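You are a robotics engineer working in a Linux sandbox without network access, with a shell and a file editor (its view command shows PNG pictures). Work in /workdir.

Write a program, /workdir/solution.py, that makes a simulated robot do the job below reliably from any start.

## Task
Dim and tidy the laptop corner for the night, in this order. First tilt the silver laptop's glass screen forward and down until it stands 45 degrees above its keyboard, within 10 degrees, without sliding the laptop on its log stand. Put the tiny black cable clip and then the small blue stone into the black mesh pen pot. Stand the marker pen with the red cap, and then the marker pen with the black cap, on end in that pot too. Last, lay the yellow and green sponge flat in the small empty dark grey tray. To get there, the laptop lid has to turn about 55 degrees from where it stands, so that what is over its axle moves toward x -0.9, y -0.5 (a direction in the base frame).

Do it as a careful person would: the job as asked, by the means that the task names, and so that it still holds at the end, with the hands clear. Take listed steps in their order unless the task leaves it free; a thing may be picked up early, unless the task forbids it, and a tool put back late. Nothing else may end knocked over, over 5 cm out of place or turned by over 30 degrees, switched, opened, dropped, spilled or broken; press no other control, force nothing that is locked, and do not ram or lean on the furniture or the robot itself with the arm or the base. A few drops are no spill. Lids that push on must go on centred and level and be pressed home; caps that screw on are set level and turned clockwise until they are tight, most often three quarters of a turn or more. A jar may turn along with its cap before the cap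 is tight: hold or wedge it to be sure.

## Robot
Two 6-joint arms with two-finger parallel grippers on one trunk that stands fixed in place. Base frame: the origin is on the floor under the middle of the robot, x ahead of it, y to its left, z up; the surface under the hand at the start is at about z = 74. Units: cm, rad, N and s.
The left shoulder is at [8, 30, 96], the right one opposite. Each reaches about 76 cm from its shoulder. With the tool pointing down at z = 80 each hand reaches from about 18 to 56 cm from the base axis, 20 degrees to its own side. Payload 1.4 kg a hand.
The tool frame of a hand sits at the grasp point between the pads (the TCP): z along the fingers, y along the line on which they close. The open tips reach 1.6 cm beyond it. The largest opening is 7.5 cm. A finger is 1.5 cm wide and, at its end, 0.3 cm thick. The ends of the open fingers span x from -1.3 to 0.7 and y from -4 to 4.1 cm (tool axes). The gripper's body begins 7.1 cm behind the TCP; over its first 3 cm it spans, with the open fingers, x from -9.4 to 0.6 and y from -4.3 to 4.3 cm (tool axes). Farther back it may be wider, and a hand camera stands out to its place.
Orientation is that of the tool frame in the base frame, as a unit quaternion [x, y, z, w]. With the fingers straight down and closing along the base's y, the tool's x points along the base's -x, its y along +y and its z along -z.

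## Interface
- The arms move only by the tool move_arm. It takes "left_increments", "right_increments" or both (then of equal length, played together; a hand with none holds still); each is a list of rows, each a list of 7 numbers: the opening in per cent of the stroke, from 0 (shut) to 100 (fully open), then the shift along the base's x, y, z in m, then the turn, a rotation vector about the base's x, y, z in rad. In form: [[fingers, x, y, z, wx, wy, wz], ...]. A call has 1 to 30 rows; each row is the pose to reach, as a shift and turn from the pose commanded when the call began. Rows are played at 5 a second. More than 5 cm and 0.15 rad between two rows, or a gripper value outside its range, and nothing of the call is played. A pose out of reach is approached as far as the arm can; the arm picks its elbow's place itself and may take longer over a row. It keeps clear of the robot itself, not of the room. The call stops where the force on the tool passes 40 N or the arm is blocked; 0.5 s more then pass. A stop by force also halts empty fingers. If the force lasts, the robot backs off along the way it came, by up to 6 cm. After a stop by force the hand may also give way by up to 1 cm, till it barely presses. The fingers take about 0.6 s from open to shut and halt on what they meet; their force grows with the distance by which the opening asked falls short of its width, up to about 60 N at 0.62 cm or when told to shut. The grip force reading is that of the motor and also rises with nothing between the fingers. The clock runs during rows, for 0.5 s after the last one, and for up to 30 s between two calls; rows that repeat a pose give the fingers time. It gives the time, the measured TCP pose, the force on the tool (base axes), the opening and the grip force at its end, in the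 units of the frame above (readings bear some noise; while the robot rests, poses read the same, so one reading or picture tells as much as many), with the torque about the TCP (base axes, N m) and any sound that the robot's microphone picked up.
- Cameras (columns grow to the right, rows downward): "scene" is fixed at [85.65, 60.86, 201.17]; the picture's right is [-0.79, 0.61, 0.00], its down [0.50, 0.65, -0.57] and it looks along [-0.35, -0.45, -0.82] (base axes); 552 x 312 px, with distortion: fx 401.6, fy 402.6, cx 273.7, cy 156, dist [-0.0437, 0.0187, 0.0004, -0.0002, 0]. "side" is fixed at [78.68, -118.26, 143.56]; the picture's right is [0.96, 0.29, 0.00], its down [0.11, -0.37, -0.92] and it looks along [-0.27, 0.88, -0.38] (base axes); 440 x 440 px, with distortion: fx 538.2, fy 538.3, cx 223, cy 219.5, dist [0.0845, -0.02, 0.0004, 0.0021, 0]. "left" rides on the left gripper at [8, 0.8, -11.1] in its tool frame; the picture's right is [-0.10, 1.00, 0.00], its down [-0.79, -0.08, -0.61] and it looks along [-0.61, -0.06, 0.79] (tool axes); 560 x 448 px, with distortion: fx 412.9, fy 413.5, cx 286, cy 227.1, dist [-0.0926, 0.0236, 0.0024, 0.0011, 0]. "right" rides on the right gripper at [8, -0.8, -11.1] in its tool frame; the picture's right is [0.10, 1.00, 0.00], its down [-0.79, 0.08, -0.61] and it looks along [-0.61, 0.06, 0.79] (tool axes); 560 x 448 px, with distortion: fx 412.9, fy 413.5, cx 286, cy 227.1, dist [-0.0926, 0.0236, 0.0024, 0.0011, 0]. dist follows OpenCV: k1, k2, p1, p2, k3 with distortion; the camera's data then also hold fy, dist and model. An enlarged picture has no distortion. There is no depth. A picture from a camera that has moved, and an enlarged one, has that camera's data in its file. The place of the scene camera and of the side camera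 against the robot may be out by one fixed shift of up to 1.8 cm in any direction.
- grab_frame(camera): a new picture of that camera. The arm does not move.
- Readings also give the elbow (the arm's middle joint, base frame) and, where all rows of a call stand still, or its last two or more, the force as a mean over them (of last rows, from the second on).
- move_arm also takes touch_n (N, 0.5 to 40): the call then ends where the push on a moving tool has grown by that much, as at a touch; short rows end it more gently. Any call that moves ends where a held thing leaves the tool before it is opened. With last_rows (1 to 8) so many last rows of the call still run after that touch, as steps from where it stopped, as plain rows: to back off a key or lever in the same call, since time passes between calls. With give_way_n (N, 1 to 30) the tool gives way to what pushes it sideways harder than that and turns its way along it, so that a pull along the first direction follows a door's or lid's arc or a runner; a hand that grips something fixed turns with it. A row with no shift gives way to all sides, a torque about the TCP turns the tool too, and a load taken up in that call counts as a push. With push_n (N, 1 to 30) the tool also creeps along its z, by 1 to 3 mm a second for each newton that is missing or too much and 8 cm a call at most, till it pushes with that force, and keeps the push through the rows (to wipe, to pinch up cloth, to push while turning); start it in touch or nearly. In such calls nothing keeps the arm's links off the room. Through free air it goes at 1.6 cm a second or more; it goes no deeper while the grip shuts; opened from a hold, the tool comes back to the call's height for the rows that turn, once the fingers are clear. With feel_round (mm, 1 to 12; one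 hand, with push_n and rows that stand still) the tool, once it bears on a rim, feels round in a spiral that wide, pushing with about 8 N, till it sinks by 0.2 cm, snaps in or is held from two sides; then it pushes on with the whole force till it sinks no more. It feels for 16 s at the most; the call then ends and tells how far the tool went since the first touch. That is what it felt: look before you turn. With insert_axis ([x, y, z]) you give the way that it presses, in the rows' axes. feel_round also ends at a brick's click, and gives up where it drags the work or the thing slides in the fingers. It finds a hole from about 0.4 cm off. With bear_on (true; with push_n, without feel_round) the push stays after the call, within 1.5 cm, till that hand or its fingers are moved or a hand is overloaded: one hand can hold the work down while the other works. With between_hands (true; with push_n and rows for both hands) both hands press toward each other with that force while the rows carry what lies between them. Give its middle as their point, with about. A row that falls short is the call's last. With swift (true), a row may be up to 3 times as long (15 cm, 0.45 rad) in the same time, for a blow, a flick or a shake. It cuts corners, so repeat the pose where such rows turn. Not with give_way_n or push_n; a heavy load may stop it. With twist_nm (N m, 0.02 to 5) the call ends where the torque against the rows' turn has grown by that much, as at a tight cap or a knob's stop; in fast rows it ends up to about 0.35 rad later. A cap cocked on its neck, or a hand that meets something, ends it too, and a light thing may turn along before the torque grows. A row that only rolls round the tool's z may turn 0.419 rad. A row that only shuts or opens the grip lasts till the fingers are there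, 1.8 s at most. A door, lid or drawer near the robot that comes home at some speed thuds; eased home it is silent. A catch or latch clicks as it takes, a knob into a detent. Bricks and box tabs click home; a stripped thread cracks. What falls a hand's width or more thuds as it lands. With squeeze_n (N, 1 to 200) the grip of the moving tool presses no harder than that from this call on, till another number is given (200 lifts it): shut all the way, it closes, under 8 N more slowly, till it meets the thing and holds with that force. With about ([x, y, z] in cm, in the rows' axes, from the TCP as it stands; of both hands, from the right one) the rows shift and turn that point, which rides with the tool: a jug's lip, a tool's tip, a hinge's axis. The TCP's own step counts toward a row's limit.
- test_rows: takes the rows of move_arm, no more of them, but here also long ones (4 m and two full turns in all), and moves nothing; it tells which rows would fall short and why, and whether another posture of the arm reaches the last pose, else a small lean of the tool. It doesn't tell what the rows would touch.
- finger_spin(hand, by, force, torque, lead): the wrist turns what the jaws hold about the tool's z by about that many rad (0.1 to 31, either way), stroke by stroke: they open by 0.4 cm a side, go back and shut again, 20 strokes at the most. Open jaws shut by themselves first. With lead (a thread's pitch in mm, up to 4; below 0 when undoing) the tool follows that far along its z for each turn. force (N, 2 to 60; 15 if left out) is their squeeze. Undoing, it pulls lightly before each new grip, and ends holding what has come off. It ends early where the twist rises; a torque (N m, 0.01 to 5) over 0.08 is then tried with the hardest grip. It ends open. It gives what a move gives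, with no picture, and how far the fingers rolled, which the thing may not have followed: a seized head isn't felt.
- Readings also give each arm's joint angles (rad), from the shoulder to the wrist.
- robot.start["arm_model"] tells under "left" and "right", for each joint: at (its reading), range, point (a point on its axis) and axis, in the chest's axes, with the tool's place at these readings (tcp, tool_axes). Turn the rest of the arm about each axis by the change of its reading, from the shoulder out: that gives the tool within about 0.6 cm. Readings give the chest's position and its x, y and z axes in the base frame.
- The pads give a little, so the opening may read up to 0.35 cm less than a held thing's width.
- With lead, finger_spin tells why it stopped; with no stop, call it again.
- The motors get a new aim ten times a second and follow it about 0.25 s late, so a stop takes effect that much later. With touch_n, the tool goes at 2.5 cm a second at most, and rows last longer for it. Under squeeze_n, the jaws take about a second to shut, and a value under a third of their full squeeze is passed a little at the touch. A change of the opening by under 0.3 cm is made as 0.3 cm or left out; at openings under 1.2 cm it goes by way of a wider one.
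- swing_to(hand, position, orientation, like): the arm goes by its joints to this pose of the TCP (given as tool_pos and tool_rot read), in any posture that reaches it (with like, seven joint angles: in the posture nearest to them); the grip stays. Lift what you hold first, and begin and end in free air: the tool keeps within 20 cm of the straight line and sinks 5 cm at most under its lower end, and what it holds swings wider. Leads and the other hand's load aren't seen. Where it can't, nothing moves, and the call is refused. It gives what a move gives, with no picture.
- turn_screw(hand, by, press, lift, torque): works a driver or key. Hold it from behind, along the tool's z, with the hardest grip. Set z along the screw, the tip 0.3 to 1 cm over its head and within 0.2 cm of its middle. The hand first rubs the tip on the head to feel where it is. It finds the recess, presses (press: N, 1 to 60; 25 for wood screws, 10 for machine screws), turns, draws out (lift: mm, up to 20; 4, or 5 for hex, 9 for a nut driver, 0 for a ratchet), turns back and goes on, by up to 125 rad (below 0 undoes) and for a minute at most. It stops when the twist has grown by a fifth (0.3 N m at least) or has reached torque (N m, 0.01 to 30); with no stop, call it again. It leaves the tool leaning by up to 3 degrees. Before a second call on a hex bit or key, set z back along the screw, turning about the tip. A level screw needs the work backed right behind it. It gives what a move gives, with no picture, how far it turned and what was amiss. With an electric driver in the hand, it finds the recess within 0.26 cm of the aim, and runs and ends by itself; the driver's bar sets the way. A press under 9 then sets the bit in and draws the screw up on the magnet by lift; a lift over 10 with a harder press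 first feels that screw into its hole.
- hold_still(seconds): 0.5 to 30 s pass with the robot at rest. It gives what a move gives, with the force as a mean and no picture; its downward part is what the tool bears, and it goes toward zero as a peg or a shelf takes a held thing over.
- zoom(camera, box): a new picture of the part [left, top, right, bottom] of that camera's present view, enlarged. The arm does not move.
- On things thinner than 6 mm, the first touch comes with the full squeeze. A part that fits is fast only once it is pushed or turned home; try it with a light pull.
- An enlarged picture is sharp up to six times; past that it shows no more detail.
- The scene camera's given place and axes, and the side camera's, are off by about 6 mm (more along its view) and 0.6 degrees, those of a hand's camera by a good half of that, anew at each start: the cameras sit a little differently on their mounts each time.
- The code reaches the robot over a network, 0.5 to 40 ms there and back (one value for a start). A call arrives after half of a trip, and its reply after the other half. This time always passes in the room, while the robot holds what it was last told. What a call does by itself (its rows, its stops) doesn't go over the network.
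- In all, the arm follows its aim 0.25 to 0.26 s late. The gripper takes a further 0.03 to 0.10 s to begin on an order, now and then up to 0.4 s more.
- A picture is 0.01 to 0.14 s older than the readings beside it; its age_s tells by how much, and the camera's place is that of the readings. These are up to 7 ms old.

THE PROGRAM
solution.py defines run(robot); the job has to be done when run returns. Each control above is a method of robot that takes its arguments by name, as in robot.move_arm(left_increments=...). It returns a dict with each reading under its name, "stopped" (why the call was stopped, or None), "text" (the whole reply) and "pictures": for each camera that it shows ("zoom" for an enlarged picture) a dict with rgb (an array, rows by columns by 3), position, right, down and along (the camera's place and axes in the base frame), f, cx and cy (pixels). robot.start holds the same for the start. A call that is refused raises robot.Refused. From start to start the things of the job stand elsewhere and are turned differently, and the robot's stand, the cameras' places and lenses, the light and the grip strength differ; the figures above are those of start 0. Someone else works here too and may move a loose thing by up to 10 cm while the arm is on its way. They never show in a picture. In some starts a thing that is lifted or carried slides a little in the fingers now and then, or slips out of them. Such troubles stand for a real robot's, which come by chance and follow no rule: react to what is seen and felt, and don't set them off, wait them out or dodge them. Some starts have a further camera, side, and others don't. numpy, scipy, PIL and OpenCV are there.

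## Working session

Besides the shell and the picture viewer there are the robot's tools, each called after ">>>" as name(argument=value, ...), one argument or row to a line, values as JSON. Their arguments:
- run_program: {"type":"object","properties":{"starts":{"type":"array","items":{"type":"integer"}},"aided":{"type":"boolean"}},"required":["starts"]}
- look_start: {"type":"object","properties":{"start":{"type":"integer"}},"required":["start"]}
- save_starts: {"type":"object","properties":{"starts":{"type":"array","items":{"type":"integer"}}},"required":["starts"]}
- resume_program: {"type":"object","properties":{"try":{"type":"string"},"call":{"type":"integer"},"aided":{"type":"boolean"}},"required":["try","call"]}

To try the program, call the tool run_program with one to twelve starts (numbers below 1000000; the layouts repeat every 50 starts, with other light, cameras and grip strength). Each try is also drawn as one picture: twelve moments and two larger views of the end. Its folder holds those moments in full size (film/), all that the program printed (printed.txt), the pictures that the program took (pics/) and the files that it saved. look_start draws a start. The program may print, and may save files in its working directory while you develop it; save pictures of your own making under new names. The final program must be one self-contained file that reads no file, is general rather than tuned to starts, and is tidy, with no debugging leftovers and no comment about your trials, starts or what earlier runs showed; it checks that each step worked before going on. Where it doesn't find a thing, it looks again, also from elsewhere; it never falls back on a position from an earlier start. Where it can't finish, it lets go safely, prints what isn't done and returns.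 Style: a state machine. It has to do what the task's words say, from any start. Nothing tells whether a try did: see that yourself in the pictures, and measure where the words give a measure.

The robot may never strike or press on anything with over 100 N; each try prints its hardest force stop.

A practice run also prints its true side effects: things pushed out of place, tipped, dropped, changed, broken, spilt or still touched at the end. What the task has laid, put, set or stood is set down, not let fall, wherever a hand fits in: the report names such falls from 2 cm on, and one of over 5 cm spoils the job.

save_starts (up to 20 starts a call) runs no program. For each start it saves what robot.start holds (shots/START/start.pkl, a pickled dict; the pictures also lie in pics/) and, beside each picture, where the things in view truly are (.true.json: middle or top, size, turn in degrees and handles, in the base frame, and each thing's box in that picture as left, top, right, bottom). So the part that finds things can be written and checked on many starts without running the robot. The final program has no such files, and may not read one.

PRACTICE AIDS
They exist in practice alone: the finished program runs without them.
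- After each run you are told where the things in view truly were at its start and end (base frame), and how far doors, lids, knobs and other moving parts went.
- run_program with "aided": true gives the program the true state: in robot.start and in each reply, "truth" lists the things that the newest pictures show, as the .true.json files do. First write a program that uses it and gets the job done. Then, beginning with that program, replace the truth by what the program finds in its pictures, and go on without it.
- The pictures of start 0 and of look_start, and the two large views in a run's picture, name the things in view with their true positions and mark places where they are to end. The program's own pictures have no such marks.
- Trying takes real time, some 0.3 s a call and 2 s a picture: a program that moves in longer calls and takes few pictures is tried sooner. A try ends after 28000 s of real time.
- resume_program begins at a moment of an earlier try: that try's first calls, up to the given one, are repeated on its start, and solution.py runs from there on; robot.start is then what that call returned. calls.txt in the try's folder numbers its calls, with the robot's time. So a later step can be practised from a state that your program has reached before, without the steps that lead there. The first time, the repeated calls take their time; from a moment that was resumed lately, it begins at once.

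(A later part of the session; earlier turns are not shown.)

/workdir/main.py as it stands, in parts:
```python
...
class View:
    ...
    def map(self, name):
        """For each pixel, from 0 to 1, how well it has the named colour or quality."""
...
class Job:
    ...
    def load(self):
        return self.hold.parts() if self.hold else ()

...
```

```bash
cd /workdir && sed -n 1,365p solution.py
```

```text
"""Dim and tidy the laptop corner for the night.

The left hand tilts the laptop's lid. The right hand then puts the clip and the stone into the
pen pot, stands the two markers in it, while the left hand's camera watches from the side, and
lays the sponge in the tray.

Things are found by fitting their outlines in the pictures of the hand cameras. All pictures are
adjusted together with the errors of the arms' joints, so the arms calibrate themselves as they
look. A state machine (class Job) runs the steps and checks each before it goes on.

Lengths are in cm, angles in rad; a pose is a 4 x 4 matrix in the base frame.
"""
from contextlib import suppress
from dataclasses import dataclass, replace
from enum import Enum, auto
from functools import lru_cache
from itertools import chain, islice, product

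import cv2
import numpy as np
from scipy import fft
from scipy.optimize import least_squares
from scipy.spatial.transform import Rotation

DEG = np.pi / 180
UP = np.array([0.0, 0.0, 1.0])
DESK = 74.0


# --------------------------------------------------------------------------------- geometry

def turn(x=0.0, y=0.0, z=0.0):
    """The pose that turns by this rotation vector."""
    pose = np.eye(4)
    pose[:3, :3] = cv2.Rodrigues(np.array([x, y, z], float))[0]
    return pose


def shift(x=0.0, y=0.0, z=0.0):
    """The pose that shifts by this vector."""
    pose = np.eye(4)
    pose[:3, 3] = x, y, z
    return pose


def apply(pose, points):
    return np.asarray(points, float) @ pose[:3, :3].T + pose[:3, 3]


def invert(pose):
    back = np.eye(4)
    back[:3, :3] = pose[:3, :3].T
    back[:3, 3] = -pose[:3, 3] @ pose[:3, :3]
    return back


def placed(pose, point, at=(0, 0, 0)):
    """The pose with the same orientation whose local point `at` lies on `point`."""
    return shift(*(point - apply(pose, at))) @ pose


def difference(start, end):
    """The shift and the rotation vector, in base axes, that lead from one pose to another."""
    rotation = Rotation.from_matrix(end[:3, :3] @ start[:3, :3].T)
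    return np.r_[end[:3, 3] - start[:3, 3], rotation.as_rotvec()]


def moved(pose, step):
    """The pose after such a shift and rotation vector."""
    return placed(turn(*step[3:]) @ pose, pose[:3, 3] + step[:3])


def wrapped(angle, period=2 * np.pi):
    return (angle + period / 2) % period - period / 2


def toward(heading):
    return np.array([np.cos(heading), np.sin(heading), 0.0])


def derivative(pose_of, values):
    """How a pose shifts and turns with each of the values that it depends on (6 x n)."""
    pose, step = pose_of(values), 1e-3
    columns = [difference(pose, pose_of(values + step * unit)) for unit in np.eye(len(values))]
    return np.array(columns).T / step


def pointing(heading, tilt=0.0, roll=0.0):
    """Fingers down, then tilted toward a heading, then rolled about their own direction."""
    return turn(z=heading) @ turn(y=np.pi - tilt) @ turn(z=roll)


def slab(length, width, radius, bottom, top, x=0.0, steps=4):
    """The corner points of a box with rounded upright edges."""
    ring = [(x + sx * (length / 2 - radius) + radius * np.cos(angle),
             sy * (width / 2 - radius) + radius * np.sin(angle))
            for quarter, (sx, sy) in enumerate(((1, 1), (-1, 1), (-1, -1), (1, -1)))
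            for angle in (quarter + np.linspace(0, 1, steps)) * np.pi / 2]
    return np.array([(*point, z) for z in (bottom, top) for point in ring])


def disc(radius, bottom, top):
    return slab(2 * radius, 2 * radius, radius, bottom, top, steps=8)


def ring(radius, count, height=0.0):
    """Evenly spread points on a level circle."""
    angles = np.linspace(0, 2 * np.pi, count, endpoint=False)
    return np.c_[radius * np.cos(angles), radius * np.sin(angles), np.full(count, height)]


def rod(start, end, radius, height):
    """Points round both ends of a cylinder that lies along x."""
    angles = np.linspace(0, 2 * np.pi, 16, endpoint=False)
    return np.array([(x, radius * np.cos(a), height + radius * np.sin(a))
                     for x in (start, end) for a in angles])


# ------------------------------------------------------------------------------------- arms

UPPER_ARM, FOREARM, WRIST, ELBOW_BEND = 26.4, 25.22, 7.39, 0.2402
WRIST_TO_TCP = np.array([4.36, 0.0, 16.65])
JOINT_LOW = np.array([-2.5, -1.45, 0.36, -1.49, -1.49, -2.03])
JOINT_HIGH = np.array([2.5, 2.0, 2.95, 1.49, 1.49, 2.03])
STRETCHED = 0.62                     # with the elbow straighter than this, the hand strays by centimetres
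STROKE = 7.5
TOUCH = 18.0                         # N; the joints' friction alone reads nearly as much
TIP = 1.6
# Sections through a finger in tool axes: z, x of its hollow edge, thickness. Its straight edge
# lies at FINGER_EDGE.
FINGER = ((TIP, -0.75, 0.3), (0.5, -1.7, 0.6), (-1.5, -3.4, 1.0), (-3.5, -5.5, 1.6),
          (-4.6, -7.2, 2.0), (-5.4, -9.7, 2.4), (-7.1, -9.7, 2.5))
FINGER_EDGE = 0.7

# How far an arm may be expected to differ from its readings.
JOINT_OFFSET = np.array([0.6, 0.6, 0.6, 2.5, 2.5, 2.5]) * DEG
JOINT_SAG = np.array([0.0, 0.005, 0.008, 0.03, 0.03, 0.0]) * DEG      # per cm of the hand's lever
JOINT_PLAY = 0.15 * DEG
BASE_SHIFT, MOUNT_TURN, MOUNT_SHIFT = 0.5, 0.4 * DEG, 0.4
ARM_ERRORS = 21
JOINT_LAG = np.array([0.2, 0.6, 0.38, 0.32, 0.28, 0.25]) * DEG         # how far friction holds a joint back


@lru_cache(maxsize=None)
def hand_spheres(width, sign):
    """Spheres (x, y, z, radius) in tool axes that fill the fingers, the gripper's body and its camera."""
    heights, edges, thicknesses = np.array(FINGER[::-1]).T
    spheres = []
    for z in (1.35, 0.6, -0.3, -1.3, -2.5, -3.8, -5.0, -6.3):
        edge, radius = np.interp(z, heights, edges), np.interp(z, heights, thicknesses) / 2
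        across = np.linspace(edge + radius, FINGER_EDGE - radius, int((FINGER_EDGE - edge) / 1.8) + 2)
        spheres += [(x, side * (width / 2 + radius), z, radius) for x in across for side in (-1, 1)]
    spheres += [(x, y, -8.6, 1.7) for x in (-8, -5.6, -3.2, -0.8) for y in (-3, 0, 3)]
    spheres += [(-WRIST_TO_TCP[0], 0, z, 3.6) for z in (-12, -15)]
    spheres += [(x, -0.8 * sign, -12.6, 1.2) for x in (0, 2.5, 5)] + [(8.3, -0.8 * sign, -12.9, 2.1)]
    return np.array(spheres)


class Setback(Exception):
    """A step did not go as planned; the state machine decides what to do about it."""


class Cornered(Setback):
    """No clear way leads to a pose."""


class Obstructed(Setback):
    """A move was stopped by a force."""


class Arm:
    """One arm: its kinematics, corrected by the errors found so far, and its moves."""

    def __init__(self, robot, side):
        self.robot, self.side = robot, side
        self.sign = 1 if side == "right" else -1
        self.base = np.array([6.0, -30.0 * self.sign, 96.0])
        self.errors = np.zeros(ARM_ERRORS)
        self.opening = STROKE
        self.lag = np.zeros(6)
        self.read(robot.start)
        self.home = self.joints
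        self.home_place = self.nominal(self.home)[:3, 3]
        picture = robot.start["pictures"][side]
        camera = shift(*picture["position"])
        axes = np.array([picture["right"], picture["down"], picture["along"]]).T
        camera[:3, :3] = Rotation.from_matrix(axes).as_matrix()
        self.mount = invert(self.nominal(self.home)) @ camera
        self.lens = np.array([[picture["f"], 0, picture["cx"]],
                              [0, picture.get("fy", picture["f"]), picture["cy"]], [0, 0, 1]])
        self.picture_size = picture["rgb"].shape[:2]
        self.mount_leeway = MOUNT_SHIFT
        self.base_shift = np.zeros(3)
        self.desk_colour = np.array([140.0, 138.0, 128.0])

    def read(self, reply):
        angles = reply[self.side + "_joint angles"]
        self.joints = np.array([self.sign * angles[0], angles[1], angles[3], angles[4],
                                self.sign * (angles[5] - np.pi / 2), self.sign * angles[6]])
        self.width = reply[self.side + "_width"]
        self.time = reply["time"]

    def links(self, joints):
        """The frames of the six joints by the drawing, from the shoulder out."""
        pan = shift(*self.base) @ turn(z=joints[0])
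        shoulder = pan @ shift(x=2.0) @ turn(y=joints[1])
        elbow = shoulder @ shift(z=UPPER_ARM) @ turn(y=joints[2] - ELBOW_BEND)
        pitch = elbow @ shift(z=FOREARM) @ turn(y=joints[3] + ELBOW_BEND)
        yaw = pitch @ shift(z=WRIST) @ turn(x=joints[4])
        return pan, shoulder, elbow, pitch, yaw, yaw @ turn(z=joints[5])

    def nominal(self, joints):
        """The tool's pose by the drawing, as the robot reads it."""
        return self.links(joints)[-1] @ shift(*WRIST_TO_TCP)

    def slack(self, joints, errors):
        """By how much the joints truly differ from their readings."""
        links = self.links(joints)
        hand = apply(links[-1], (0, 0, 8))
        levers = np.zeros(6)
        for index, axis in ((1, 1), (2, 1), (3, 1), (4, 0)):
            (ax, ay), (dx, dy) = links[index][:2, axis], hand[:2] - links[index][:2, 3]
            levers[index] = ay * dx - ax * dy
        return JOINT_OFFSET * errors[:6] + JOINT_SAG * levers * errors[6:12]

    def drift(self, errors):
        """The shift of the whole arm; its readings are about right in the home pose."""
        home = self.nominal(self.home + self.slack(self.home, errors))[:3, 3]
        return self.home_place - home + BASE_SHIFT * errors[12:15]

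    def calibrate(self, errors):
        self.errors, self.base_shift = errors, self.drift(errors)

    def tool(self, joints=None, play=0.0, errors=None):
        """The tool's true pose at these readings (the present ones if none are given)."""
        joints = self.joints if joints is None else joints
        drift = self.base_shift if errors is None else self.drift(errors)
        slack = self.slack(joints, self.errors if errors is None else errors)
        return shift(*drift) @ self.nominal(joints + slack + JOINT_PLAY * play)

    def camera_mount(self, errors=None):
        """The camera's true pose in tool axes."""
        errors = self.errors if errors is None else errors
        return shift(*self.mount_leeway * errors[18:21]) @ turn(*MOUNT_TURN * errors[15:18]) @ self.mount

    def solve(self, pose, give=0.0):
        """The readings at which the tool truly has this pose, or None if it is out of reach. A joint
        may stop short of it by the angle `give`."""
        wrist = apply(pose, -WRIST_TO_TCP) - self.base - self.base_shift
        pan = np.arctan2(wrist[1], wrist[0])
        axes = turn(z=-pan) @ pose
        pitch = np.arctan2(axes[0, 2], axes[2, 2]) % (2 * np.pi)
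        out = np.hypot(wrist[0], wrist[1]) - 2.0 - WRIST * np.sin(pitch)
        high = wrist[2] - WRIST * np.cos(pitch)
        cosine = (out ** 2 + high ** 2 - UPPER_ARM ** 2 - FOREARM ** 2) / (2 * UPPER_ARM * FOREARM)
        if abs(cosine) > 1:
            return None
        bend = np.arccos(cosine)
        lift = np.arctan2(out, high) - np.arctan2(FOREARM * np.sin(bend), UPPER_ARM + FOREARM * cosine)
        joints = np.array([pan, lift, bend + ELBOW_BEND, pitch - lift - bend - ELBOW_BEND,
                           -np.arcsin(np.clip(axes[1, 2], -1, 1)), np.arctan2(axes[1, 0], axes[1, 1])])
        if np.any(joints < JOINT_LOW - 0.15) or np.any(joints > JOINT_HIGH + 0.15):
            return None
        joints = joints - self.slack(joints, self.errors)
        reached = np.clip(joints, JOINT_LOW, JOINT_HIGH)
        return reached if np.abs(reached - joints).max() <= give else None

    def skin(self, joints, width):
        """Spheres (x, y, z, radius) that fill the hand, from the fingertips back, and the forearm."""
        links = self.links(joints + self.slack(joints, self.errors))
        hand = hand_spheres(round(width, 1), self.sign)
        tool = links[-1] @ shift(*WRIST_TO_TCP)
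        elbow, wrist = links[2][:3, 3], links[3][:3, 3]
        forearm = [links[4][:3, 3], *np.linspace(wrist, elbow, 6)]
        return np.r_[np.c_[apply(tool, hand[:, :3]) + self.base_shift, hand[:, 3]],
                     np.c_[forearm + self.base_shift, np.full(len(forearm), 4.0)]]

    def straight(self, start, end):
        """The joint path of a straight move between two poses, or None if it is out of reach."""
        step = difference(start, end)
        count = int(max(np.linalg.norm(step[:3]) / 2.5, np.linalg.norm(step[3:]) / 0.1)) + 1
        path = [self.solve(moved(start, step * k / count), give=0.06) for k in range(1, count + 1)]
        return None if any(joints is None for joints in path) else path

    def subdivide(self, start, path, pace):
        """The joint path in steps that move the tool by no more than `pace` each."""
        steps = []
        for end in path:
            probes = [self.nominal(start + t * (end - start)) for t in np.linspace(0, 1, 5)]
            moves = np.array([difference(a, b) for a, b in zip(probes, probes[1:])]) * 4
            count = int(max(np.linalg.norm(moves[:, :3], axis=1).max() / pace,
                            np.linalg.norm(moves[:, 3:], axis=1).max() / 0.1, np.abs(end - start).max() / 0.12)) + 1
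            steps += [start + (end - start) * k / count for k in range(1, count + 1)]
            start = end
        return steps

    def play(self, poses, **options):
        """One call of move_arm through these poses of the drawing."""
        here = self.nominal(self.joints)
        rows = [[100 * self.opening / STROKE, *difference(here, pose) * [.01, .01, .01, 1, 1, 1]]
                for pose in poses]
        reply = self.robot.move_arm(**{self.side + "_increments": np.array(rows).tolist()}, **options)
        self.read(reply)
        if reply["stopped"]:
            raise (Obstructed if "force" in reply["stopped"] else Setback)(reply["stopped"])

    def follow(self, path, pace=3.0, **options):
        """Moves along a joint path, each joint led by as much as it lags. It eases into the end and waits
        there till the arm has come to rest."""
        while path:
            steps = self.subdivide(self.joints, path, pace)
            steps, path = [self.joints] + steps[:26], steps[26:]
            lags = [self.lag]
            for step in np.diff(steps, axis=0):
                lags.append(np.clip(lags[-1] + 6 * step, -JOINT_LAG, JOINT_LAG))
            aims = np.array(steps) + [lags[1], *lags[1:]] - self.lag
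            self.lag = lags[-1]
            eased = (*aims[:-1], 0.3 * aims[-2] + 0.7 * aims[-1], *[aims[-1]] * 3)
            self.play([self.nominal(aim) for aim in eased], **options)
            if min(joints[2] for joints in steps) < STRETCHED + 0.05:
                self.read(self.robot.hold_still(seconds=1.5))

    def slide(self, pose, within=None, pace=2.5, **options):
        """Moves the tool straight to a pose and, if asked, corrects it till it is within so many cm."""
        for _ in range(4 if within else 1):
            path = self.straight(self.tool(), pose)
            if path is None:
                raise Setback("a pose is out of reach")
            self.follow(path, pace, **options)
            if within and np.linalg.norm(self.tool()[:3, 3] - pose[:3, 3]) < within:
                return

    def lower(self, pose, within=0.3, pace=1.2):
        """Slides gently to a pose and tells by how much it fell short. Where something is in the way,
        it takes back the strain that the soft joints have built up."""
        strain, short = np.zeros(6), 1.7
        for _ in range(4):
            try:
                self.slide(pose, pace=pace, touch_n=TOUCH)
                strain += difference(self.tool(), pose)
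            except Obstructed:
                strain[:] = 0
            before, short = short, np.linalg.norm(self.tool()[:3, 3] - pose[:3, 3])
            if short < within or short > max(0.6, before - 0.2):
                break
        if short > max(within, 0.6):
            self.slide(moved(self.tool(), -0.7 * strain))
        return short

    def descend(self, poses, within=0.2):
        """Lowers through these poses, each of which corrects the error at the one before, and tells by how
        much it fell short of the last."""
        if all(self.lower(pose, within=0.9, pace=1.6) < 0.9 for pose in poses[:-1]):
            return self.lower(poses[-1], within)
        return max(1.0, np.linalg.norm(self.tool()[:3, 3] - poses[-1][:3, 3]))

    def grip(self, opening, **options):
        self.opening = float(np.clip(opening, 0, STROKE))
        self.play([self.nominal(self.joints)] * 4, **options)


# ----------------------------------------------------------------------------------- things

@dataclass(frozen=True, eq=False)
class Part:
```

>>> run_program(
  starts=[40,41,42,43,44],
)

```text
start 40: the program ran to its end; ended at 470 s after 183 calls; force stops 0; side effects: none; picture: runs/062_start40/film.png
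truly, at the start (base frame, cm): laptop lid middle [59.0, 32.9, 95.8], turned to 100.1 degrees (shut 0.0, open 125.0); cable clip middle [27.6, -25.6, 75.1], turned -52.0 degrees; pen pot middle [57.0, -2.0, 78.9], turned -90.0 degrees; blue stone middle [33.4, 1.4, 75.2], turned 117.0 degrees; marker pen middle [41.3, -25.6, 74.9], turned -108.0 degrees; pen pot top [57.0, -2.0, 74.4], turned -90.0 degrees; marker pen middle [46.0, -5.0, 74.9], turned -90.0 degrees; sponge middle [35.2, -9.4, 75.6]; parts tray top [52.9, -17.8, 74.3], turned -94.0 degrees; laptop caps key middle [43.5, 39.2, 84.2], slid to -0.0 (shut 0.0, open 0.2); laptop control key middle [39.7, 37.0, 84.2], slid to -0.0 (shut 0.0, open 0.2); laptop tab key middle [45.3, 40.2, 84.2], slid to -0.0 (shut 0.0, open 0.2); laptop escape key middle [47.2, 41.3, 84.2], slid to -0.0 (shut 0.0, open 0.2); laptop shift key middle [42.1, 37.1, 84.2], slid to -0.0 (shut 0.0, open 0.2); laptop a key middle [44.6, 37.3, 84.2], slid to -0.0 (shut 0.0, open 0.2); laptop function key middle [40.8, 35.1, 84.2], slid to -0.0 (shut 0.0, open 0.2)
truly, at the end (base frame, cm): laptop lid middle [50.5, 28.0, 92.8], turned to 45.7 degrees (shut 0.0, open 125.0); cable clip middle [57.2, -4.0, 75.2], turned 36.0 degrees; pen pot middle [56.6, -1.5, 78.9], turned -91.0 degrees; blue stone middle [54.9, -1.9, 75.8], turned -70.0 degrees; marker pen middle [58.9, -1.7, 81.1], turned -28.0 degrees; pen pot top [56.6, -1.5, 74.4], turned -91.0 degrees; marker pen middle [56.5, 0.7, 81.1], turned 31.0 degrees; sponge middle [52.8, -17.8, 76.0]; parts tray top [52.8, -17.9, 74.3], turned -94.0 degrees; laptop shift key middle [42.1, 37.1, 84.2], slid to -0.0 (shut 0.0, open 0.2); computer mouse middle [41.5, -48.1, 76.1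], turned -92.0 degrees; computer mouse scroll wheel middle [44.2, -47.9, 76.7], turned to -0.0 degrees (shut 0.0, open 360.0); charging pad middle [51.2, -40.0, 74.5], turned -90.0 degrees; laptop space key middle [45.7, 26.6, 84.2], slid to -0.0 (shut 0.0, open 0.2); laptop middle [47.9, 24.5, 83.5], turned -60.0 degrees; laptop y key middle [51.9, 28.8, 84.2], slid to -0.0 (shut 0.0, open 0.2)
truly, parts that move: laptop lid turns from 0 (shut) to 125 (open) degrees: 100.1 at the start, 45.7 to 100.1 on the way, 45.7 at the end; laptop caps key slides from 0 (shut) to 2 (open) mm: -0 at the start, -0 to -0 on the way, -0 at the end; laptop control key slides from 0 (shut) to 2 (open) mm: -0 at the start, -0 to -0 on the way, -0 at the end; laptop tab key slides from 0 (shut) to 2 (open) mm: -0 at the start, -0 to -0 on the way, -0 at the end; laptop escape key slides from 0 (shut) to 2 (open) mm: -0 at the start, -0 to -0 on the way, -0 at the end; laptop shift key slides from 0 (shut) to 2 (open) mm: -0 at the start, -0 to -0 on the way, -0 at the end; laptop a key slides from 0 (shut) to 2 (open) mm: -0 at the start, -0 to -0 on the way, -0 at the end; laptop function key slides from 0 (shut) to 2 (open) mm: -0 at the start, -0 to -0 on the way, -0 at the end
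The screen stands at 46 degrees.
Done: tilt the laptop's screen to 45 degrees.
Done: put the cable clip into the pot.
Done: put the blue stone into the pot.
Done: stand the marker with the red cap in the pot.
Done: stand the marker with the black cap in the pot.
Done: lay the sponge in the tray.

start 41: the program ran to its end; ended at 453 s after 175 calls; force stops 0; side effects: none; picture: runs/062_start41/film.png
truly, at the start (base frame, cm): laptop lid middle [59.0, 27.9, 95.8], turned to 100.1 degrees (shut 0.0, open 125.0); cable clip middle [28.9, -33.1, 75.1], turned -81.0 degrees; pen pot middle [57.0, -7.0, 78.9], turned -90.0 degrees; blue stone middle [31.3, -2.8, 75.2], turned -179.0 degrees; marker pen middle [41.0, -22.1, 74.9], turned -13.0 degrees; pen pot top [57.0, -7.0, 74.4], turned -90.0 degrees; marker pen middle [44.5, -8.3, 74.9], turned 77.0 degrees; sponge middle [35.1, -11.6, 75.6]; parts tray top [54.6, -20.1, 74.3], turned 94.0 degrees; laptop function key middle [40.8, 30.1, 84.2], slid to -0.0 (shut 0.0, open 0.2); laptop control key middle [39.7, 32.0, 84.2], slid to -0.0 (shut 0.0, open 0.2); laptop alt key middle [41.9, 28.2, 84.2], slid to -0.0 (shut 0.0, open 0.2); laptop shift key middle [42.1, 32.1, 84.2], slid to -0.0 (shut 0.0, open 0.2); laptop z key middle [43.8, 29.3, 84.2], slid to -0.0 (shut 0.0, open 0.2); laptop a key middle [44.6, 32.3, 84.2], slid to -0.0 (shut 0.0, open 0.2); laptop caps key middle [43.5, 34.2, 84.2], slid to -0.0 (shut 0.0, open 0.2)
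truly, at the end (base frame, cm): laptop lid middle [50.7, 23.1, 93.0], turned to 47.4 degrees (shut 0.0, open 125.0); cable clip middle [56.2, -4.9, 75.5], turned -133.0 degrees; pen pot middle [57.2, -7.0, 78.9], turned -91.0 degrees; blue stone middle [58.9, -6.1, 75.6], turned 103.0 degrees; marker pen middle [56.3, -8.9, 81.1], turned -107.0 degrees; pen pot top [57.2, -7.0, 74.4], turned -91.0 degrees; marker pen middle [55.1, -6.6, 81.1], turned -7.0 degrees; sponge middle [54.3, -20.1, 76.0]; parts tray top [54.6, -20.1, 74.3], turned 94.0 degrees; computer mouse middle [41.5, -53.1, 76.1], turned -92.0 degrees; computer mouse scroll wheel middle [44.2, -52.9, 76.7], turned to -0.0 degrees (shut 0.0, open 360.0); charging pad middle [51.2, -45.0, 74.5], turned -90.0 degrees; laptop space key middle [45.7, 21.6, 84.2], slid to -0.0 (shut 0.0, open 0.2); laptop middle [47.9, 19.5, 83.5], turned -60.0 degrees; parts tray middle [54.6, -20.1, 74.8], turned 94.0 degrees; laptop y key middle [51.9, 23.8, 84.2], slid to -0.0 (shut 0.0, open 0.2)
truly, parts that move: laptop lid turns from 0 (shut) to 125 (open) degrees: 100.1 at the start, 47.4 to 100.1 on the way, 47.4 at the end; laptop function key slides from 0 (shut) to 2 (open) mm: -0 at the start, -0 to -0 on the way, -0 at the end; laptop control key slides from 0 (shut) to 2 (open) mm: -0 at the start, -0 to -0 on the way, -0 at the end; laptop alt key slides from 0 (shut) to 2 (open) mm: -0 at the start, -0 to -0 on the way, -0 at the end; laptop shift key slides from 0 (shut) to 2 (open) mm: -0 at the start, -0 to -0 on the way, -0 at the end; laptop z key slides from 0 (shut) to 2 (open) mm: -0 at the start, -0 to -0 on the way, -0 at the end; laptop a key slides from 0 (shut) to 2 (open) mm: -0 at the start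, -0 to -0 on the way, -0 at the end; laptop caps key slides from 0 (shut) to 2 (open) mm: -0 at the start, -0 to -0 on the way, -0 at the end
The screen stands at 48 degrees.
Done: tilt the laptop's screen to 45 degrees.
Done: put the cable clip into the pot.
Done: put the blue stone into the pot.
Done: stand the marker with the red cap in the pot.
Done: stand the marker with the black cap in the pot.
Done: lay the sponge in the tray.

start 42: the program ran to its end; ended at 471 s after 177 calls; force stops 0; side effects: none; picture: runs/062_start42/film.png
truly, at the start (base frame, cm): laptop lid middle [64.0, 23.0, 95.8], turned to 100.1 degrees (shut 0.0, open 125.0); cable clip middle [43.2, -21.6, 75.1], turned 136.0 degrees; pen pot middle [59.5, -14.0, 78.9], turned -180.0 degrees; blue stone middle [45.9, -16.5, 75.2], turned 135.0 degrees; marker pen middle [38.0, -39.8, 74.9], turned -168.0 degrees; pen pot top [59.5, -14.0, 74.4], turned -180.0 degrees; marker pen middle [51.0, -15.0, 74.9], turned -90.0 degrees; sponge middle [35.3, -11.6, 75.6]; parts tray top [56.2, -31.1, 74.3], turned -86.0 degrees; laptop control key middle [44.7, 27.0, 84.2], slid to -0.0 (shut 0.0, open 0.2); laptop function key middle [45.8, 25.1, 84.2], slid to -0.0 (shut 0.0, open 0.2); laptop shift key middle [47.1, 27.1, 84.2], slid to -0.0 (shut 0.0, open 0.2); laptop caps key middle [48.5, 29.2, 84.2], slid to -0.0 (shut 0.0, open 0.2); laptop alt key middle [46.9, 23.2, 84.2], slid to -0.0 (shut 0.0, open 0.2); laptop a key middle [49.5, 27.3, 84.2], slid to -0.0 (shut 0.0, open 0.2); laptop z key middle [48.8, 24.3, 84.2], slid to -0.0 (shut 0.0, open 0.2)
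truly, at the end (base frame, cm): laptop lid middle [55.4, 18.0, 92.8], turned to 45.5 degrees (shut 0.0, open 125.0); cable clip middle [61.3, -12.8, 75.5], turned -168.0 degrees; pen pot middle [58.8, -13.2, 78.9], turned 177.0 degrees; blue stone middle [58.9, -11.8, 75.8], turned -94.0 degrees; marker pen middle [58.9, -15.5, 81.2], turned 84.0 degrees; pen pot top [58.8, -13.2, 74.4], turned 177.0 degrees; marker pen middle [56.1, -13.0, 81.7], turned -45.0 degrees; sponge middle [55.9, -31.1, 76.0]; parts tray top [56.2, -31.1, 74.3], turned -86.0 degrees; laptop control key middle [44.7, 27.0, 84.2], slid to -0.0 (shut 0.0, open 0.2); laptop shift key middle [47.1, 27.1, 84.2], slid to -0.0 (shut 0.0, open 0.2); computer mouse middle [46.5, -58.1, 76.1], turned -92.0 degrees; computer mouse scroll wheel middle [49.2, -57.9, 76.7], turned to -0.0 degrees (shut 0.0, open 360.0); parts tray middle [56.2, -31.1, 74.8], turned -86.0 degrees; charging pad middle [56.2, -50.0, 74.5], turned -90.0 degrees; laptop space key middle [50.7, 16.6, 84.2], slid to -0.0 (shut 0.0, open 0.2)
truly, parts that move: laptop lid turns from 0 (shut) to 125 (open) degrees: 100.1 at the start, 45.5 to 100.1 on the way, 45.5 at the end; laptop control key slides from 0 (shut) to 2 (open) mm: -0 at the start, -0 to -0 on the way, -0 at the end; laptop function key slides from 0 (shut) to 2 (open) mm: -0 at the start, -0 to -0 on the way, -0 at the end; laptop shift key slides from 0 (shut) to 2 (open) mm: -0 at the start, -0 to -0 on the way, -0 at the end; laptop caps key slides from 0 (shut) to 2 (open) mm: -0 at the start, -0 to -0 on the way, -0 at the end; laptop alt key slides from 0 (shut) to 2 (open) mm: -0 at the start, -0 to -0 on the way, -0 at the end; laptop a key slides from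 0 (shut) to 2 (open) mm: -0 at the start, -0 to -0 on the way, -0 at the end; laptop z key slides from 0 (shut) to 2 (open) mm: -0 at the start, -0 to -0 on the way, -0 at the end
The screen stands at 46 degrees.
Done: tilt the laptop's screen to 45 degrees.
Done: put the cable clip into the pot.
Done: put the blue stone into the pot.
Done: stand the marker with the red cap in the pot.
Done: stand the marker with the black cap in the pot.
Done: lay the sponge in the tray.

start 43: the program ran to its end; ended at 457 s after 181 calls; force stops 0; side effects: none; picture: runs/062_start43/film.png
truly, at the start (base frame, cm): laptop lid middle [64.0, 32.9, 95.8], turned to 100.1 degrees (shut 0.0, open 125.0); cable clip middle [33.3, -8.1, 75.1], turned -108.0 degrees; pen pot middle [61.1, -4.4, 78.9], turned -95.0 degrees; blue stone middle [33.4, -2.4, 75.2], turned 100.0 degrees; marker pen middle [42.6, -18.5, 74.9], turned 161.0 degrees; pen pot top [61.1, -4.4, 74.4], turned -95.0 degrees; marker pen middle [51.0, -5.0, 74.9], turned -90.0 degrees; sponge middle [43.2, -5.3, 75.6]; parts tray top [59.7, -22.7, 74.3], turned -58.0 degrees; laptop control key middle [44.7, 37.0, 84.2], slid to -0.0 (shut 0.0, open 0.2); laptop shift key middle [47.1, 37.1, 84.2], slid to -0.0 (shut 0.0, open 0.2); laptop function key middle [45.8, 35.1, 84.2], slid to -0.0 (shut 0.0, open 0.2); computer mouse middle [46.5, -48.1, 76.1], turned -92.0 degrees; computer mouse scroll wheel middle [49.2, -47.9, 76.7], turned to -0.0 degrees (shut 0.0, open 360.0); charging pad middle [56.2, -40.0, 74.5], turned -90.0 degrees; laptop alt key middle [46.9, 33.2, 84.2], slid to -0.0 (shut 0.0, open 0.2)
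truly, at the end (base frame, cm): laptop lid middle [55.6, 28.1, 93.0], turned to 47.1 degrees (shut 0.0, open 125.0); cable clip middle [62.3, -3.0, 75.5], turned 39.0 degrees; pen pot middle [60.2, -4.1, 78.9], turned -99.0 degrees; blue stone middle [59.2, -5.9, 75.8], turned -33.0 degrees; marker pen middle [59.4, -1.8, 81.1], turned -61.0 degrees; pen pot top [60.2, -4.1, 74.4], turned -99.0 degrees; marker pen middle [61.8, -5.3, 81.1], turned 22.0 degrees; sponge middle [59.7, -23.0, 76.0]; parts tray top [59.7, -22.7, 74.3], turned -58.0 degrees; laptop shift key middle [47.1, 37.1, 84.2], slid to -0.0 (shut 0.0, open 0.2); laptop alt key middle [46.9, 33.2, 84.2], slid to -0.0 (shut 0.0, open 0.2); computer mouse middle [46.5, -48.1, 76.1], turned -92.0 degrees; computer mouse scroll wheel middle [49.2, -47.9, 76.7], turned to -0.0 degrees (shut 0.0, open 360.0); laptop c key middle [51.0, 30.5, 84.2], slid to -0.0 (shut 0.0, open 0.2); laptop two key middle [54.4, 37.5, 84.2], slid to -0.0 (shut 0.0, open 0.2); laptop e key middle [53.6, 34.5, 84.2], slid to -0.0 (shut 0.0, open 0.2)
truly, parts that move: laptop lid turns from 0 (shut) to 125 (open) degrees: 100.1 at the start, 47.1 to 100.1 on the way, 47.1 at the end; laptop control key slides from 0 (shut) to 2 (open) mm: -0 at the start, -0 to -0 on the way, -0 at the end; laptop shift key slides from 0 (shut) to 2 (open) mm: -0 at the start, -0 to -0 on the way, -0 at the end; laptop function key slides from 0 (shut) to 2 (open) mm: -0 at the start, -0 to -0 on the way, -0 at the end; computer mouse scroll wheel turns from 0 (shut) to 360 (open) degrees: -0 at the start, -0 to -0 on the way, -0 at the end; laptop alt key slides from 0 (shut) to 2 (open) mm: -0 at the start, -0 to -0 on the way, -0 at the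 end; laptop two key slides from 0 (shut) to 2 (open) mm: -0 at the start, -0 to -0 on the way, -0 at the end; laptop caps key slides from 0 (shut) to 2 (open) mm: -0 at the start, -0 to -0 on the way, -0 at the end
The screen stands at 48 degrees.
Done: tilt the laptop's screen to 45 degrees.
Done: put the cable clip into the pot.
Done: put the blue stone into the pot.
Done: stand the marker with the red cap in the pot.
Done: stand the marker with the black cap in the pot.
Done: lay the sponge in the tray.

start 44: the program ran to its end; ended at 466 s after 174 calls; force stops 0; side effects: none; picture: runs/062_start44/film.png
truly, at the start (base frame, cm): laptop lid middle [59.0, 22.9, 95.8], turned to 100.1 degrees (shut 0.0, open 125.0); cable clip middle [40.9, -29.0, 75.1], turned -141.0 degrees; pen pot middle [53.4, -17.4, 78.9], turned -17.0 degrees; blue stone middle [35.0, -7.0, 75.2], turned -90.0 degrees; marker pen middle [33.7, -37.5, 74.9], turned -67.0 degrees; pen pot top [53.4, -17.4, 74.4], turned -17.0 degrees; marker pen middle [42.4, -15.5, 74.9], turned -65.0 degrees; sponge middle [30.9, -15.1, 75.6]; parts tray top [53.3, -32.4, 74.3], turned -105.0 degrees; laptop control key middle [39.7, 27.0, 84.2], slid to -0.0 (shut 0.0, open 0.2); laptop shift key middle [42.1, 27.1, 84.2], slid to -0.0 (shut 0.0, open 0.2); laptop caps key middle [43.5, 29.2, 84.2], slid to -0.0 (shut 0.0, open 0.2); laptop function key middle [40.8, 25.1, 84.2], slid to -0.0 (shut 0.0, open 0.2); laptop a key middle [44.6, 27.3, 84.2], slid to -0.0 (shut 0.0, open 0.2); laptop tab key middle [45.3, 30.2, 84.2], slid to -0.0 (shut 0.0, open 0.2); laptop z key middle [43.8, 24.3, 84.2], slid to -0.0 (shut 0.0, open 0.2)
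truly, at the end (base frame, cm): laptop lid middle [50.3, 17.9, 92.6], turned to 44.6 degrees (shut 0.0, open 125.0); cable clip middle [54.4, -15.4, 75.1], turned 29.0 degrees; pen pot middle [53.9, -17.5, 78.9], turned -18.0 degrees; blue stone middle [53.8, -19.2, 75.8], turned 161.0 degrees; marker pen middle [54.8, -17.2, 81.1], turned 16.0 degrees; pen pot top [53.9, -17.5, 74.4], turned -18.0 degrees; marker pen middle [51.9, -16.4, 81.2], turned -28.0 degrees; sponge middle [53.0, -32.4, 76.0]; parts tray top [53.3, -32.4, 74.3], turned -105.0 degrees; laptop shift key middle [42.1, 27.1, 84.2], slid to -0.0 (shut 0.0, open 0.2); computer mouse middle [41.5, -58.1, 76.1], turned -92.0 degrees; computer mouse scroll wheel middle [44.2, -57.9, 76.7], turned to -0.0 degrees (shut 0.0, open 360.0); parts tray middle [53.3, -32.4, 74.8], turned -105.0 degrees; charging pad middle [51.2, -50.0, 74.5], turned -90.0 degrees; laptop space key middle [45.7, 16.6, 84.2], slid to -0.0 (shut 0.0, open 0.2); laptop middle [47.9, 14.5, 83.5], turned -60.0 degrees
truly, parts that move: laptop lid turns from 0 (shut) to 125 (open) degrees: 100.1 at the start, 44.6 to 100.1 on the way, 44.6 at the end; laptop control key slides from 0 (shut) to 2 (open) mm: -0 at the start, -0 to -0 on the way, -0 at the end; laptop shift key slides from 0 (shut) to 2 (open) mm: -0 at the start, -0 to -0 on the way, -0 at the end; laptop caps key slides from 0 (shut) to 2 (open) mm: -0 at the start, -0 to -0 on the way, -0 at the end; laptop function key slides from 0 (shut) to 2 (open) mm: -0 at the start, -0 to -0 on the way, -0 at the end; laptop a key slides from 0 (shut) to 2 (open) mm: -0 at the start, -0 to -0 on the way, -0 at the end; laptop tab key slides from 0 (shut) to 2 (open) mm: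 -0 at the start, -0 to -0 on the way, -0 at the end; laptop z key slides from 0 (shut) to 2 (open) mm: -0 at the start, -0 to -0 on the way, -0 at the end
The screen stands at 45 degrees.
Done: tilt the laptop's screen to 45 degrees.
Done: put the cable clip into the pot.
Done: put the blue stone into the pot.
Done: stand the marker with the red cap in the pot.
Done: stand the marker with the black cap in the pot.
Done: lay the sponge in the tray.
```

```bash
cd /workdir; ls runs/062_start42 runs/062_start42/film; ls runs/062_start42/pics | tail -30; tail -50 runs/062_start42/calls.txt | cut -c1-170
```

```text
runs/062_start42:
calls.txt
film
film.png
pics
printed.txt
solution.py

runs/062_start42/film:
00_0s.png
01_18s.png
02_70s.png
03_96s.png
04_121s.png
05_152s.png
06_188s.png
07_234s.png
08_281s.png
09_334s.png
10_420s.png
11_471s.png
141_right.json
141_right.png
143_right.json
143_right.png
146_right.json
146_right.png
148_right.json
148_right.png
157_right.json
157_right.png
159_right.json
159_right.png
163_left.json
163_left.png
181_right.json
181_right.png
183_right.json
183_right.png
185_right.json
185_right.png
188_right.json
188_right.png
195_right.json
195_right.png
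205_right.json
205_right.png
208_right.json
208_right.png
210_right.json
210_right.png
128 346.6 s move_arm
129 346.6 s grab_frame
130 357.3 s move_arm
131 365.2 s move_arm
132 365.2 s grab_frame
133 369.2 s move_arm
134 371.1 s move_arm
135 373.1 s move_arm
136 375.1 s move_arm
137 377.3 s move_arm
138 379.6 s move_arm
139 381.7 s move_arm
140 383.5 s move_arm
141 385.6 s move_arm
142 387.2 s move_arm
143 388.7 s move_arm
144 391.3 s move_arm
145 398.0 s move_arm
146 405.6 s move_arm
147 407.2 s move_arm
148 407.2 s grab_frame
149 410.9 s move_arm
150 410.9 s grab_frame
151 418.6 s move_arm
152 418.6 s grab_frame
153 420.4 s move_arm
154 420.5 s grab_frame
155 422.8 s move_arm
156 424.7 s move_arm
157 426.8 s move_arm
158 429.2 s move_arm
159 431.7 s move_arm
160 438.7 s move_arm
161 438.7 s grab_frame
162 441.7 s move_arm
163 443.8 s move_arm
164 445.5 s move_arm
165 447.2 s move_arm
166 449.2 s move_arm
167 450.9 s move_arm
168 452.4 s move_arm
169 454.2 s move_arm
170 454.2 s grab_frame
171 456.3 s move_arm
172 461.9 s move_arm
173 461.9 s grab_frame
174 465.5 s move_arm
175 465.6 s grab_frame
176 469.6 s move_arm
177 471.2 s move_arm
```

View /workdir/runs/062_start42/film.png

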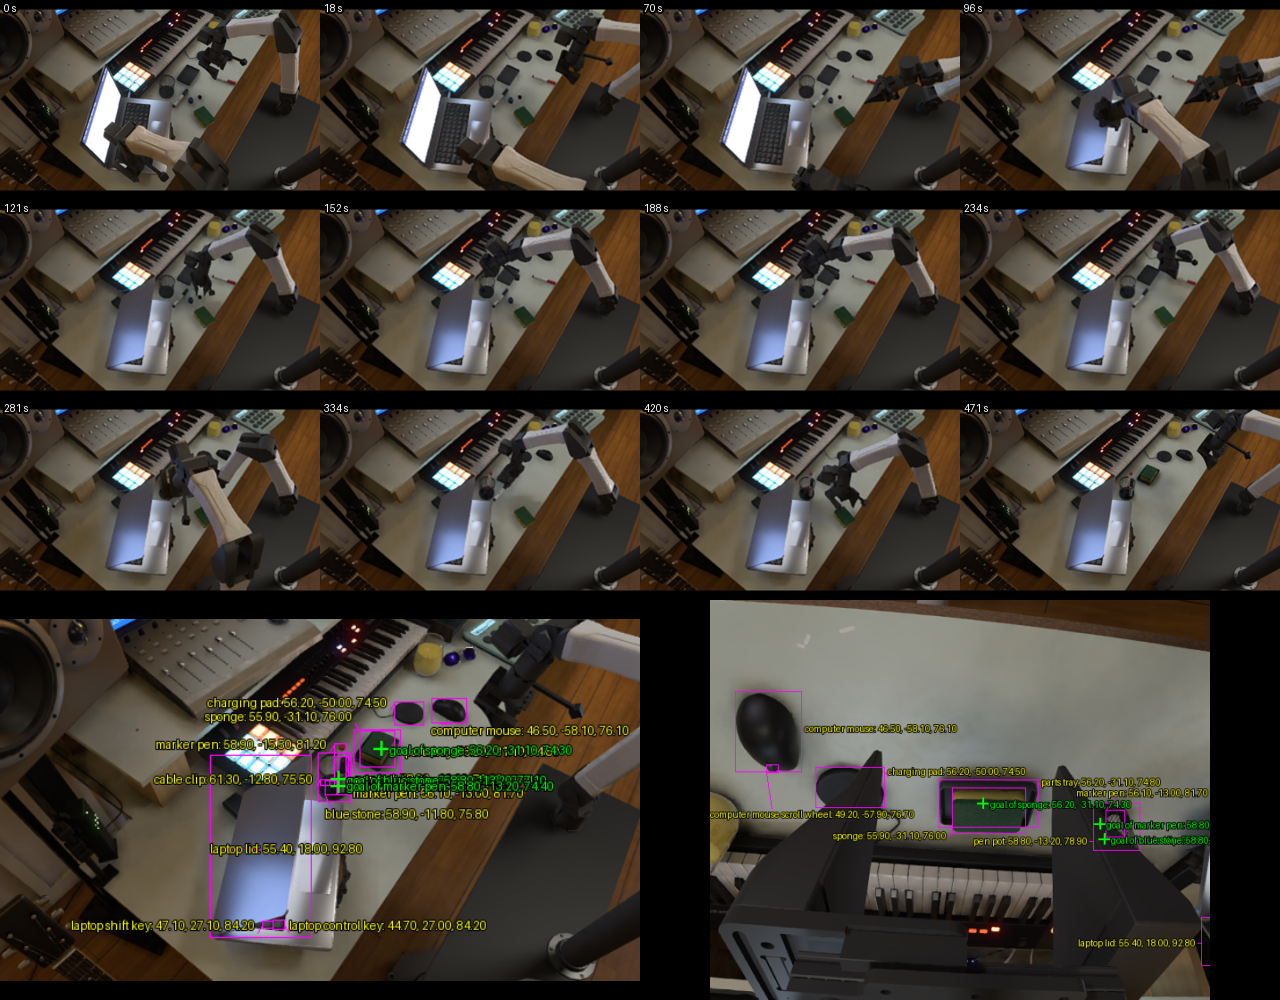

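```bash
cd /workdir/dev && cat > t116.py <<'E'
import sys,json,glob,cv2,numpy as np
# run:potx,poty:trayx,trayy ...
rows=[]
for a in sys.argv[1:]:
    run,pot,tray=a.split(':'); pot=np.array([*map(float,pot.split(',')),81.]); tray=np.array([*map(float,tray.split(',')),76.])
    fs=sorted(glob.glob(f'/workdir/runs/{run}/pics/*_right.png'),key=lambda f:int(f.split('/')[-1].split('_')[0]))
    def crop(f,p,half):
        c=json.load(open(f[:-3]+'json')); d=p-np.array(c['position']); z=d@c['along']
        u,v=c['cx']+c['f']*(d@c['right'])/z,c['cy']+c['f']*(d@c['down'])/z; r=c['f']*half/z
        im=cv2.imread(f); s=150/r
        o=cv2.warpAffine(im,np.array([[s,0,150-s*u],[0,s,150-s*v]]),(300,300),flags=cv2.INTER_CUBIC)
        o=(255*(o/255.)**.65).astype(np.uint8); cv2.putText(o,run[4:]+' '+f.split('/')[-1][:3],(3,14),0,.5,(0,255,255)); return o
    rows.append(np.hstack([crop(fs[-8],pot,10),crop(fs[-7],pot,10),crop(fs[-2],tray,10),crop(fs[-1],tray,10)]))
cv2.imwrite('view/a.png',np.vstack(rows))
E
python3 t116.py 062_start40:56.6,-1.5:52.8,-17.9 062_start41:57.2,-7:54.6,-20.1 062_start42:58.8,-13.2:56.2,-31.1 062_start43:60.2,-4.1:59.7,-22.7 062_start44:53.9,-17.5:53.3,-32.4
```

```text
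(no output)
```

View /workdir/dev/view/a.png

```text
The path /workdir/dev/view/a.png does not exist. Please provide a valid path.
```

```bash
cd /workdir/dev && ls -d view ../view 2>&1; grep -n "imwrite" off.py | head -3; sed -i "s#'view/a.png'#'/workdir/view/a.png'#" t116.py && mkdir -p /workdir/view && python3 t116.py 062_start40:56.6,-1.5:52.8,-17.9 062_start41:57.2,-7:54.6,-20.1 062_start42:58.8,-13.2:56.2,-31.1 062_start43:60.2,-4.1:59.7,-22.7 062_start44:53.9,-17.5:53.3,-32.4; ls -la /workdir/view/a.png
```

```text
ls: cannot access 'view': No such file or directory
../view
31:    cv2.imwrite(f'/workdir/view/{name}.png',np.vstack([np.hstack(ims[i:i+n]) for i in range(0,len(ims),n)]))
-rw-r--r-- 1 agent agent 2499596 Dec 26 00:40 /workdir/view/a.png
```

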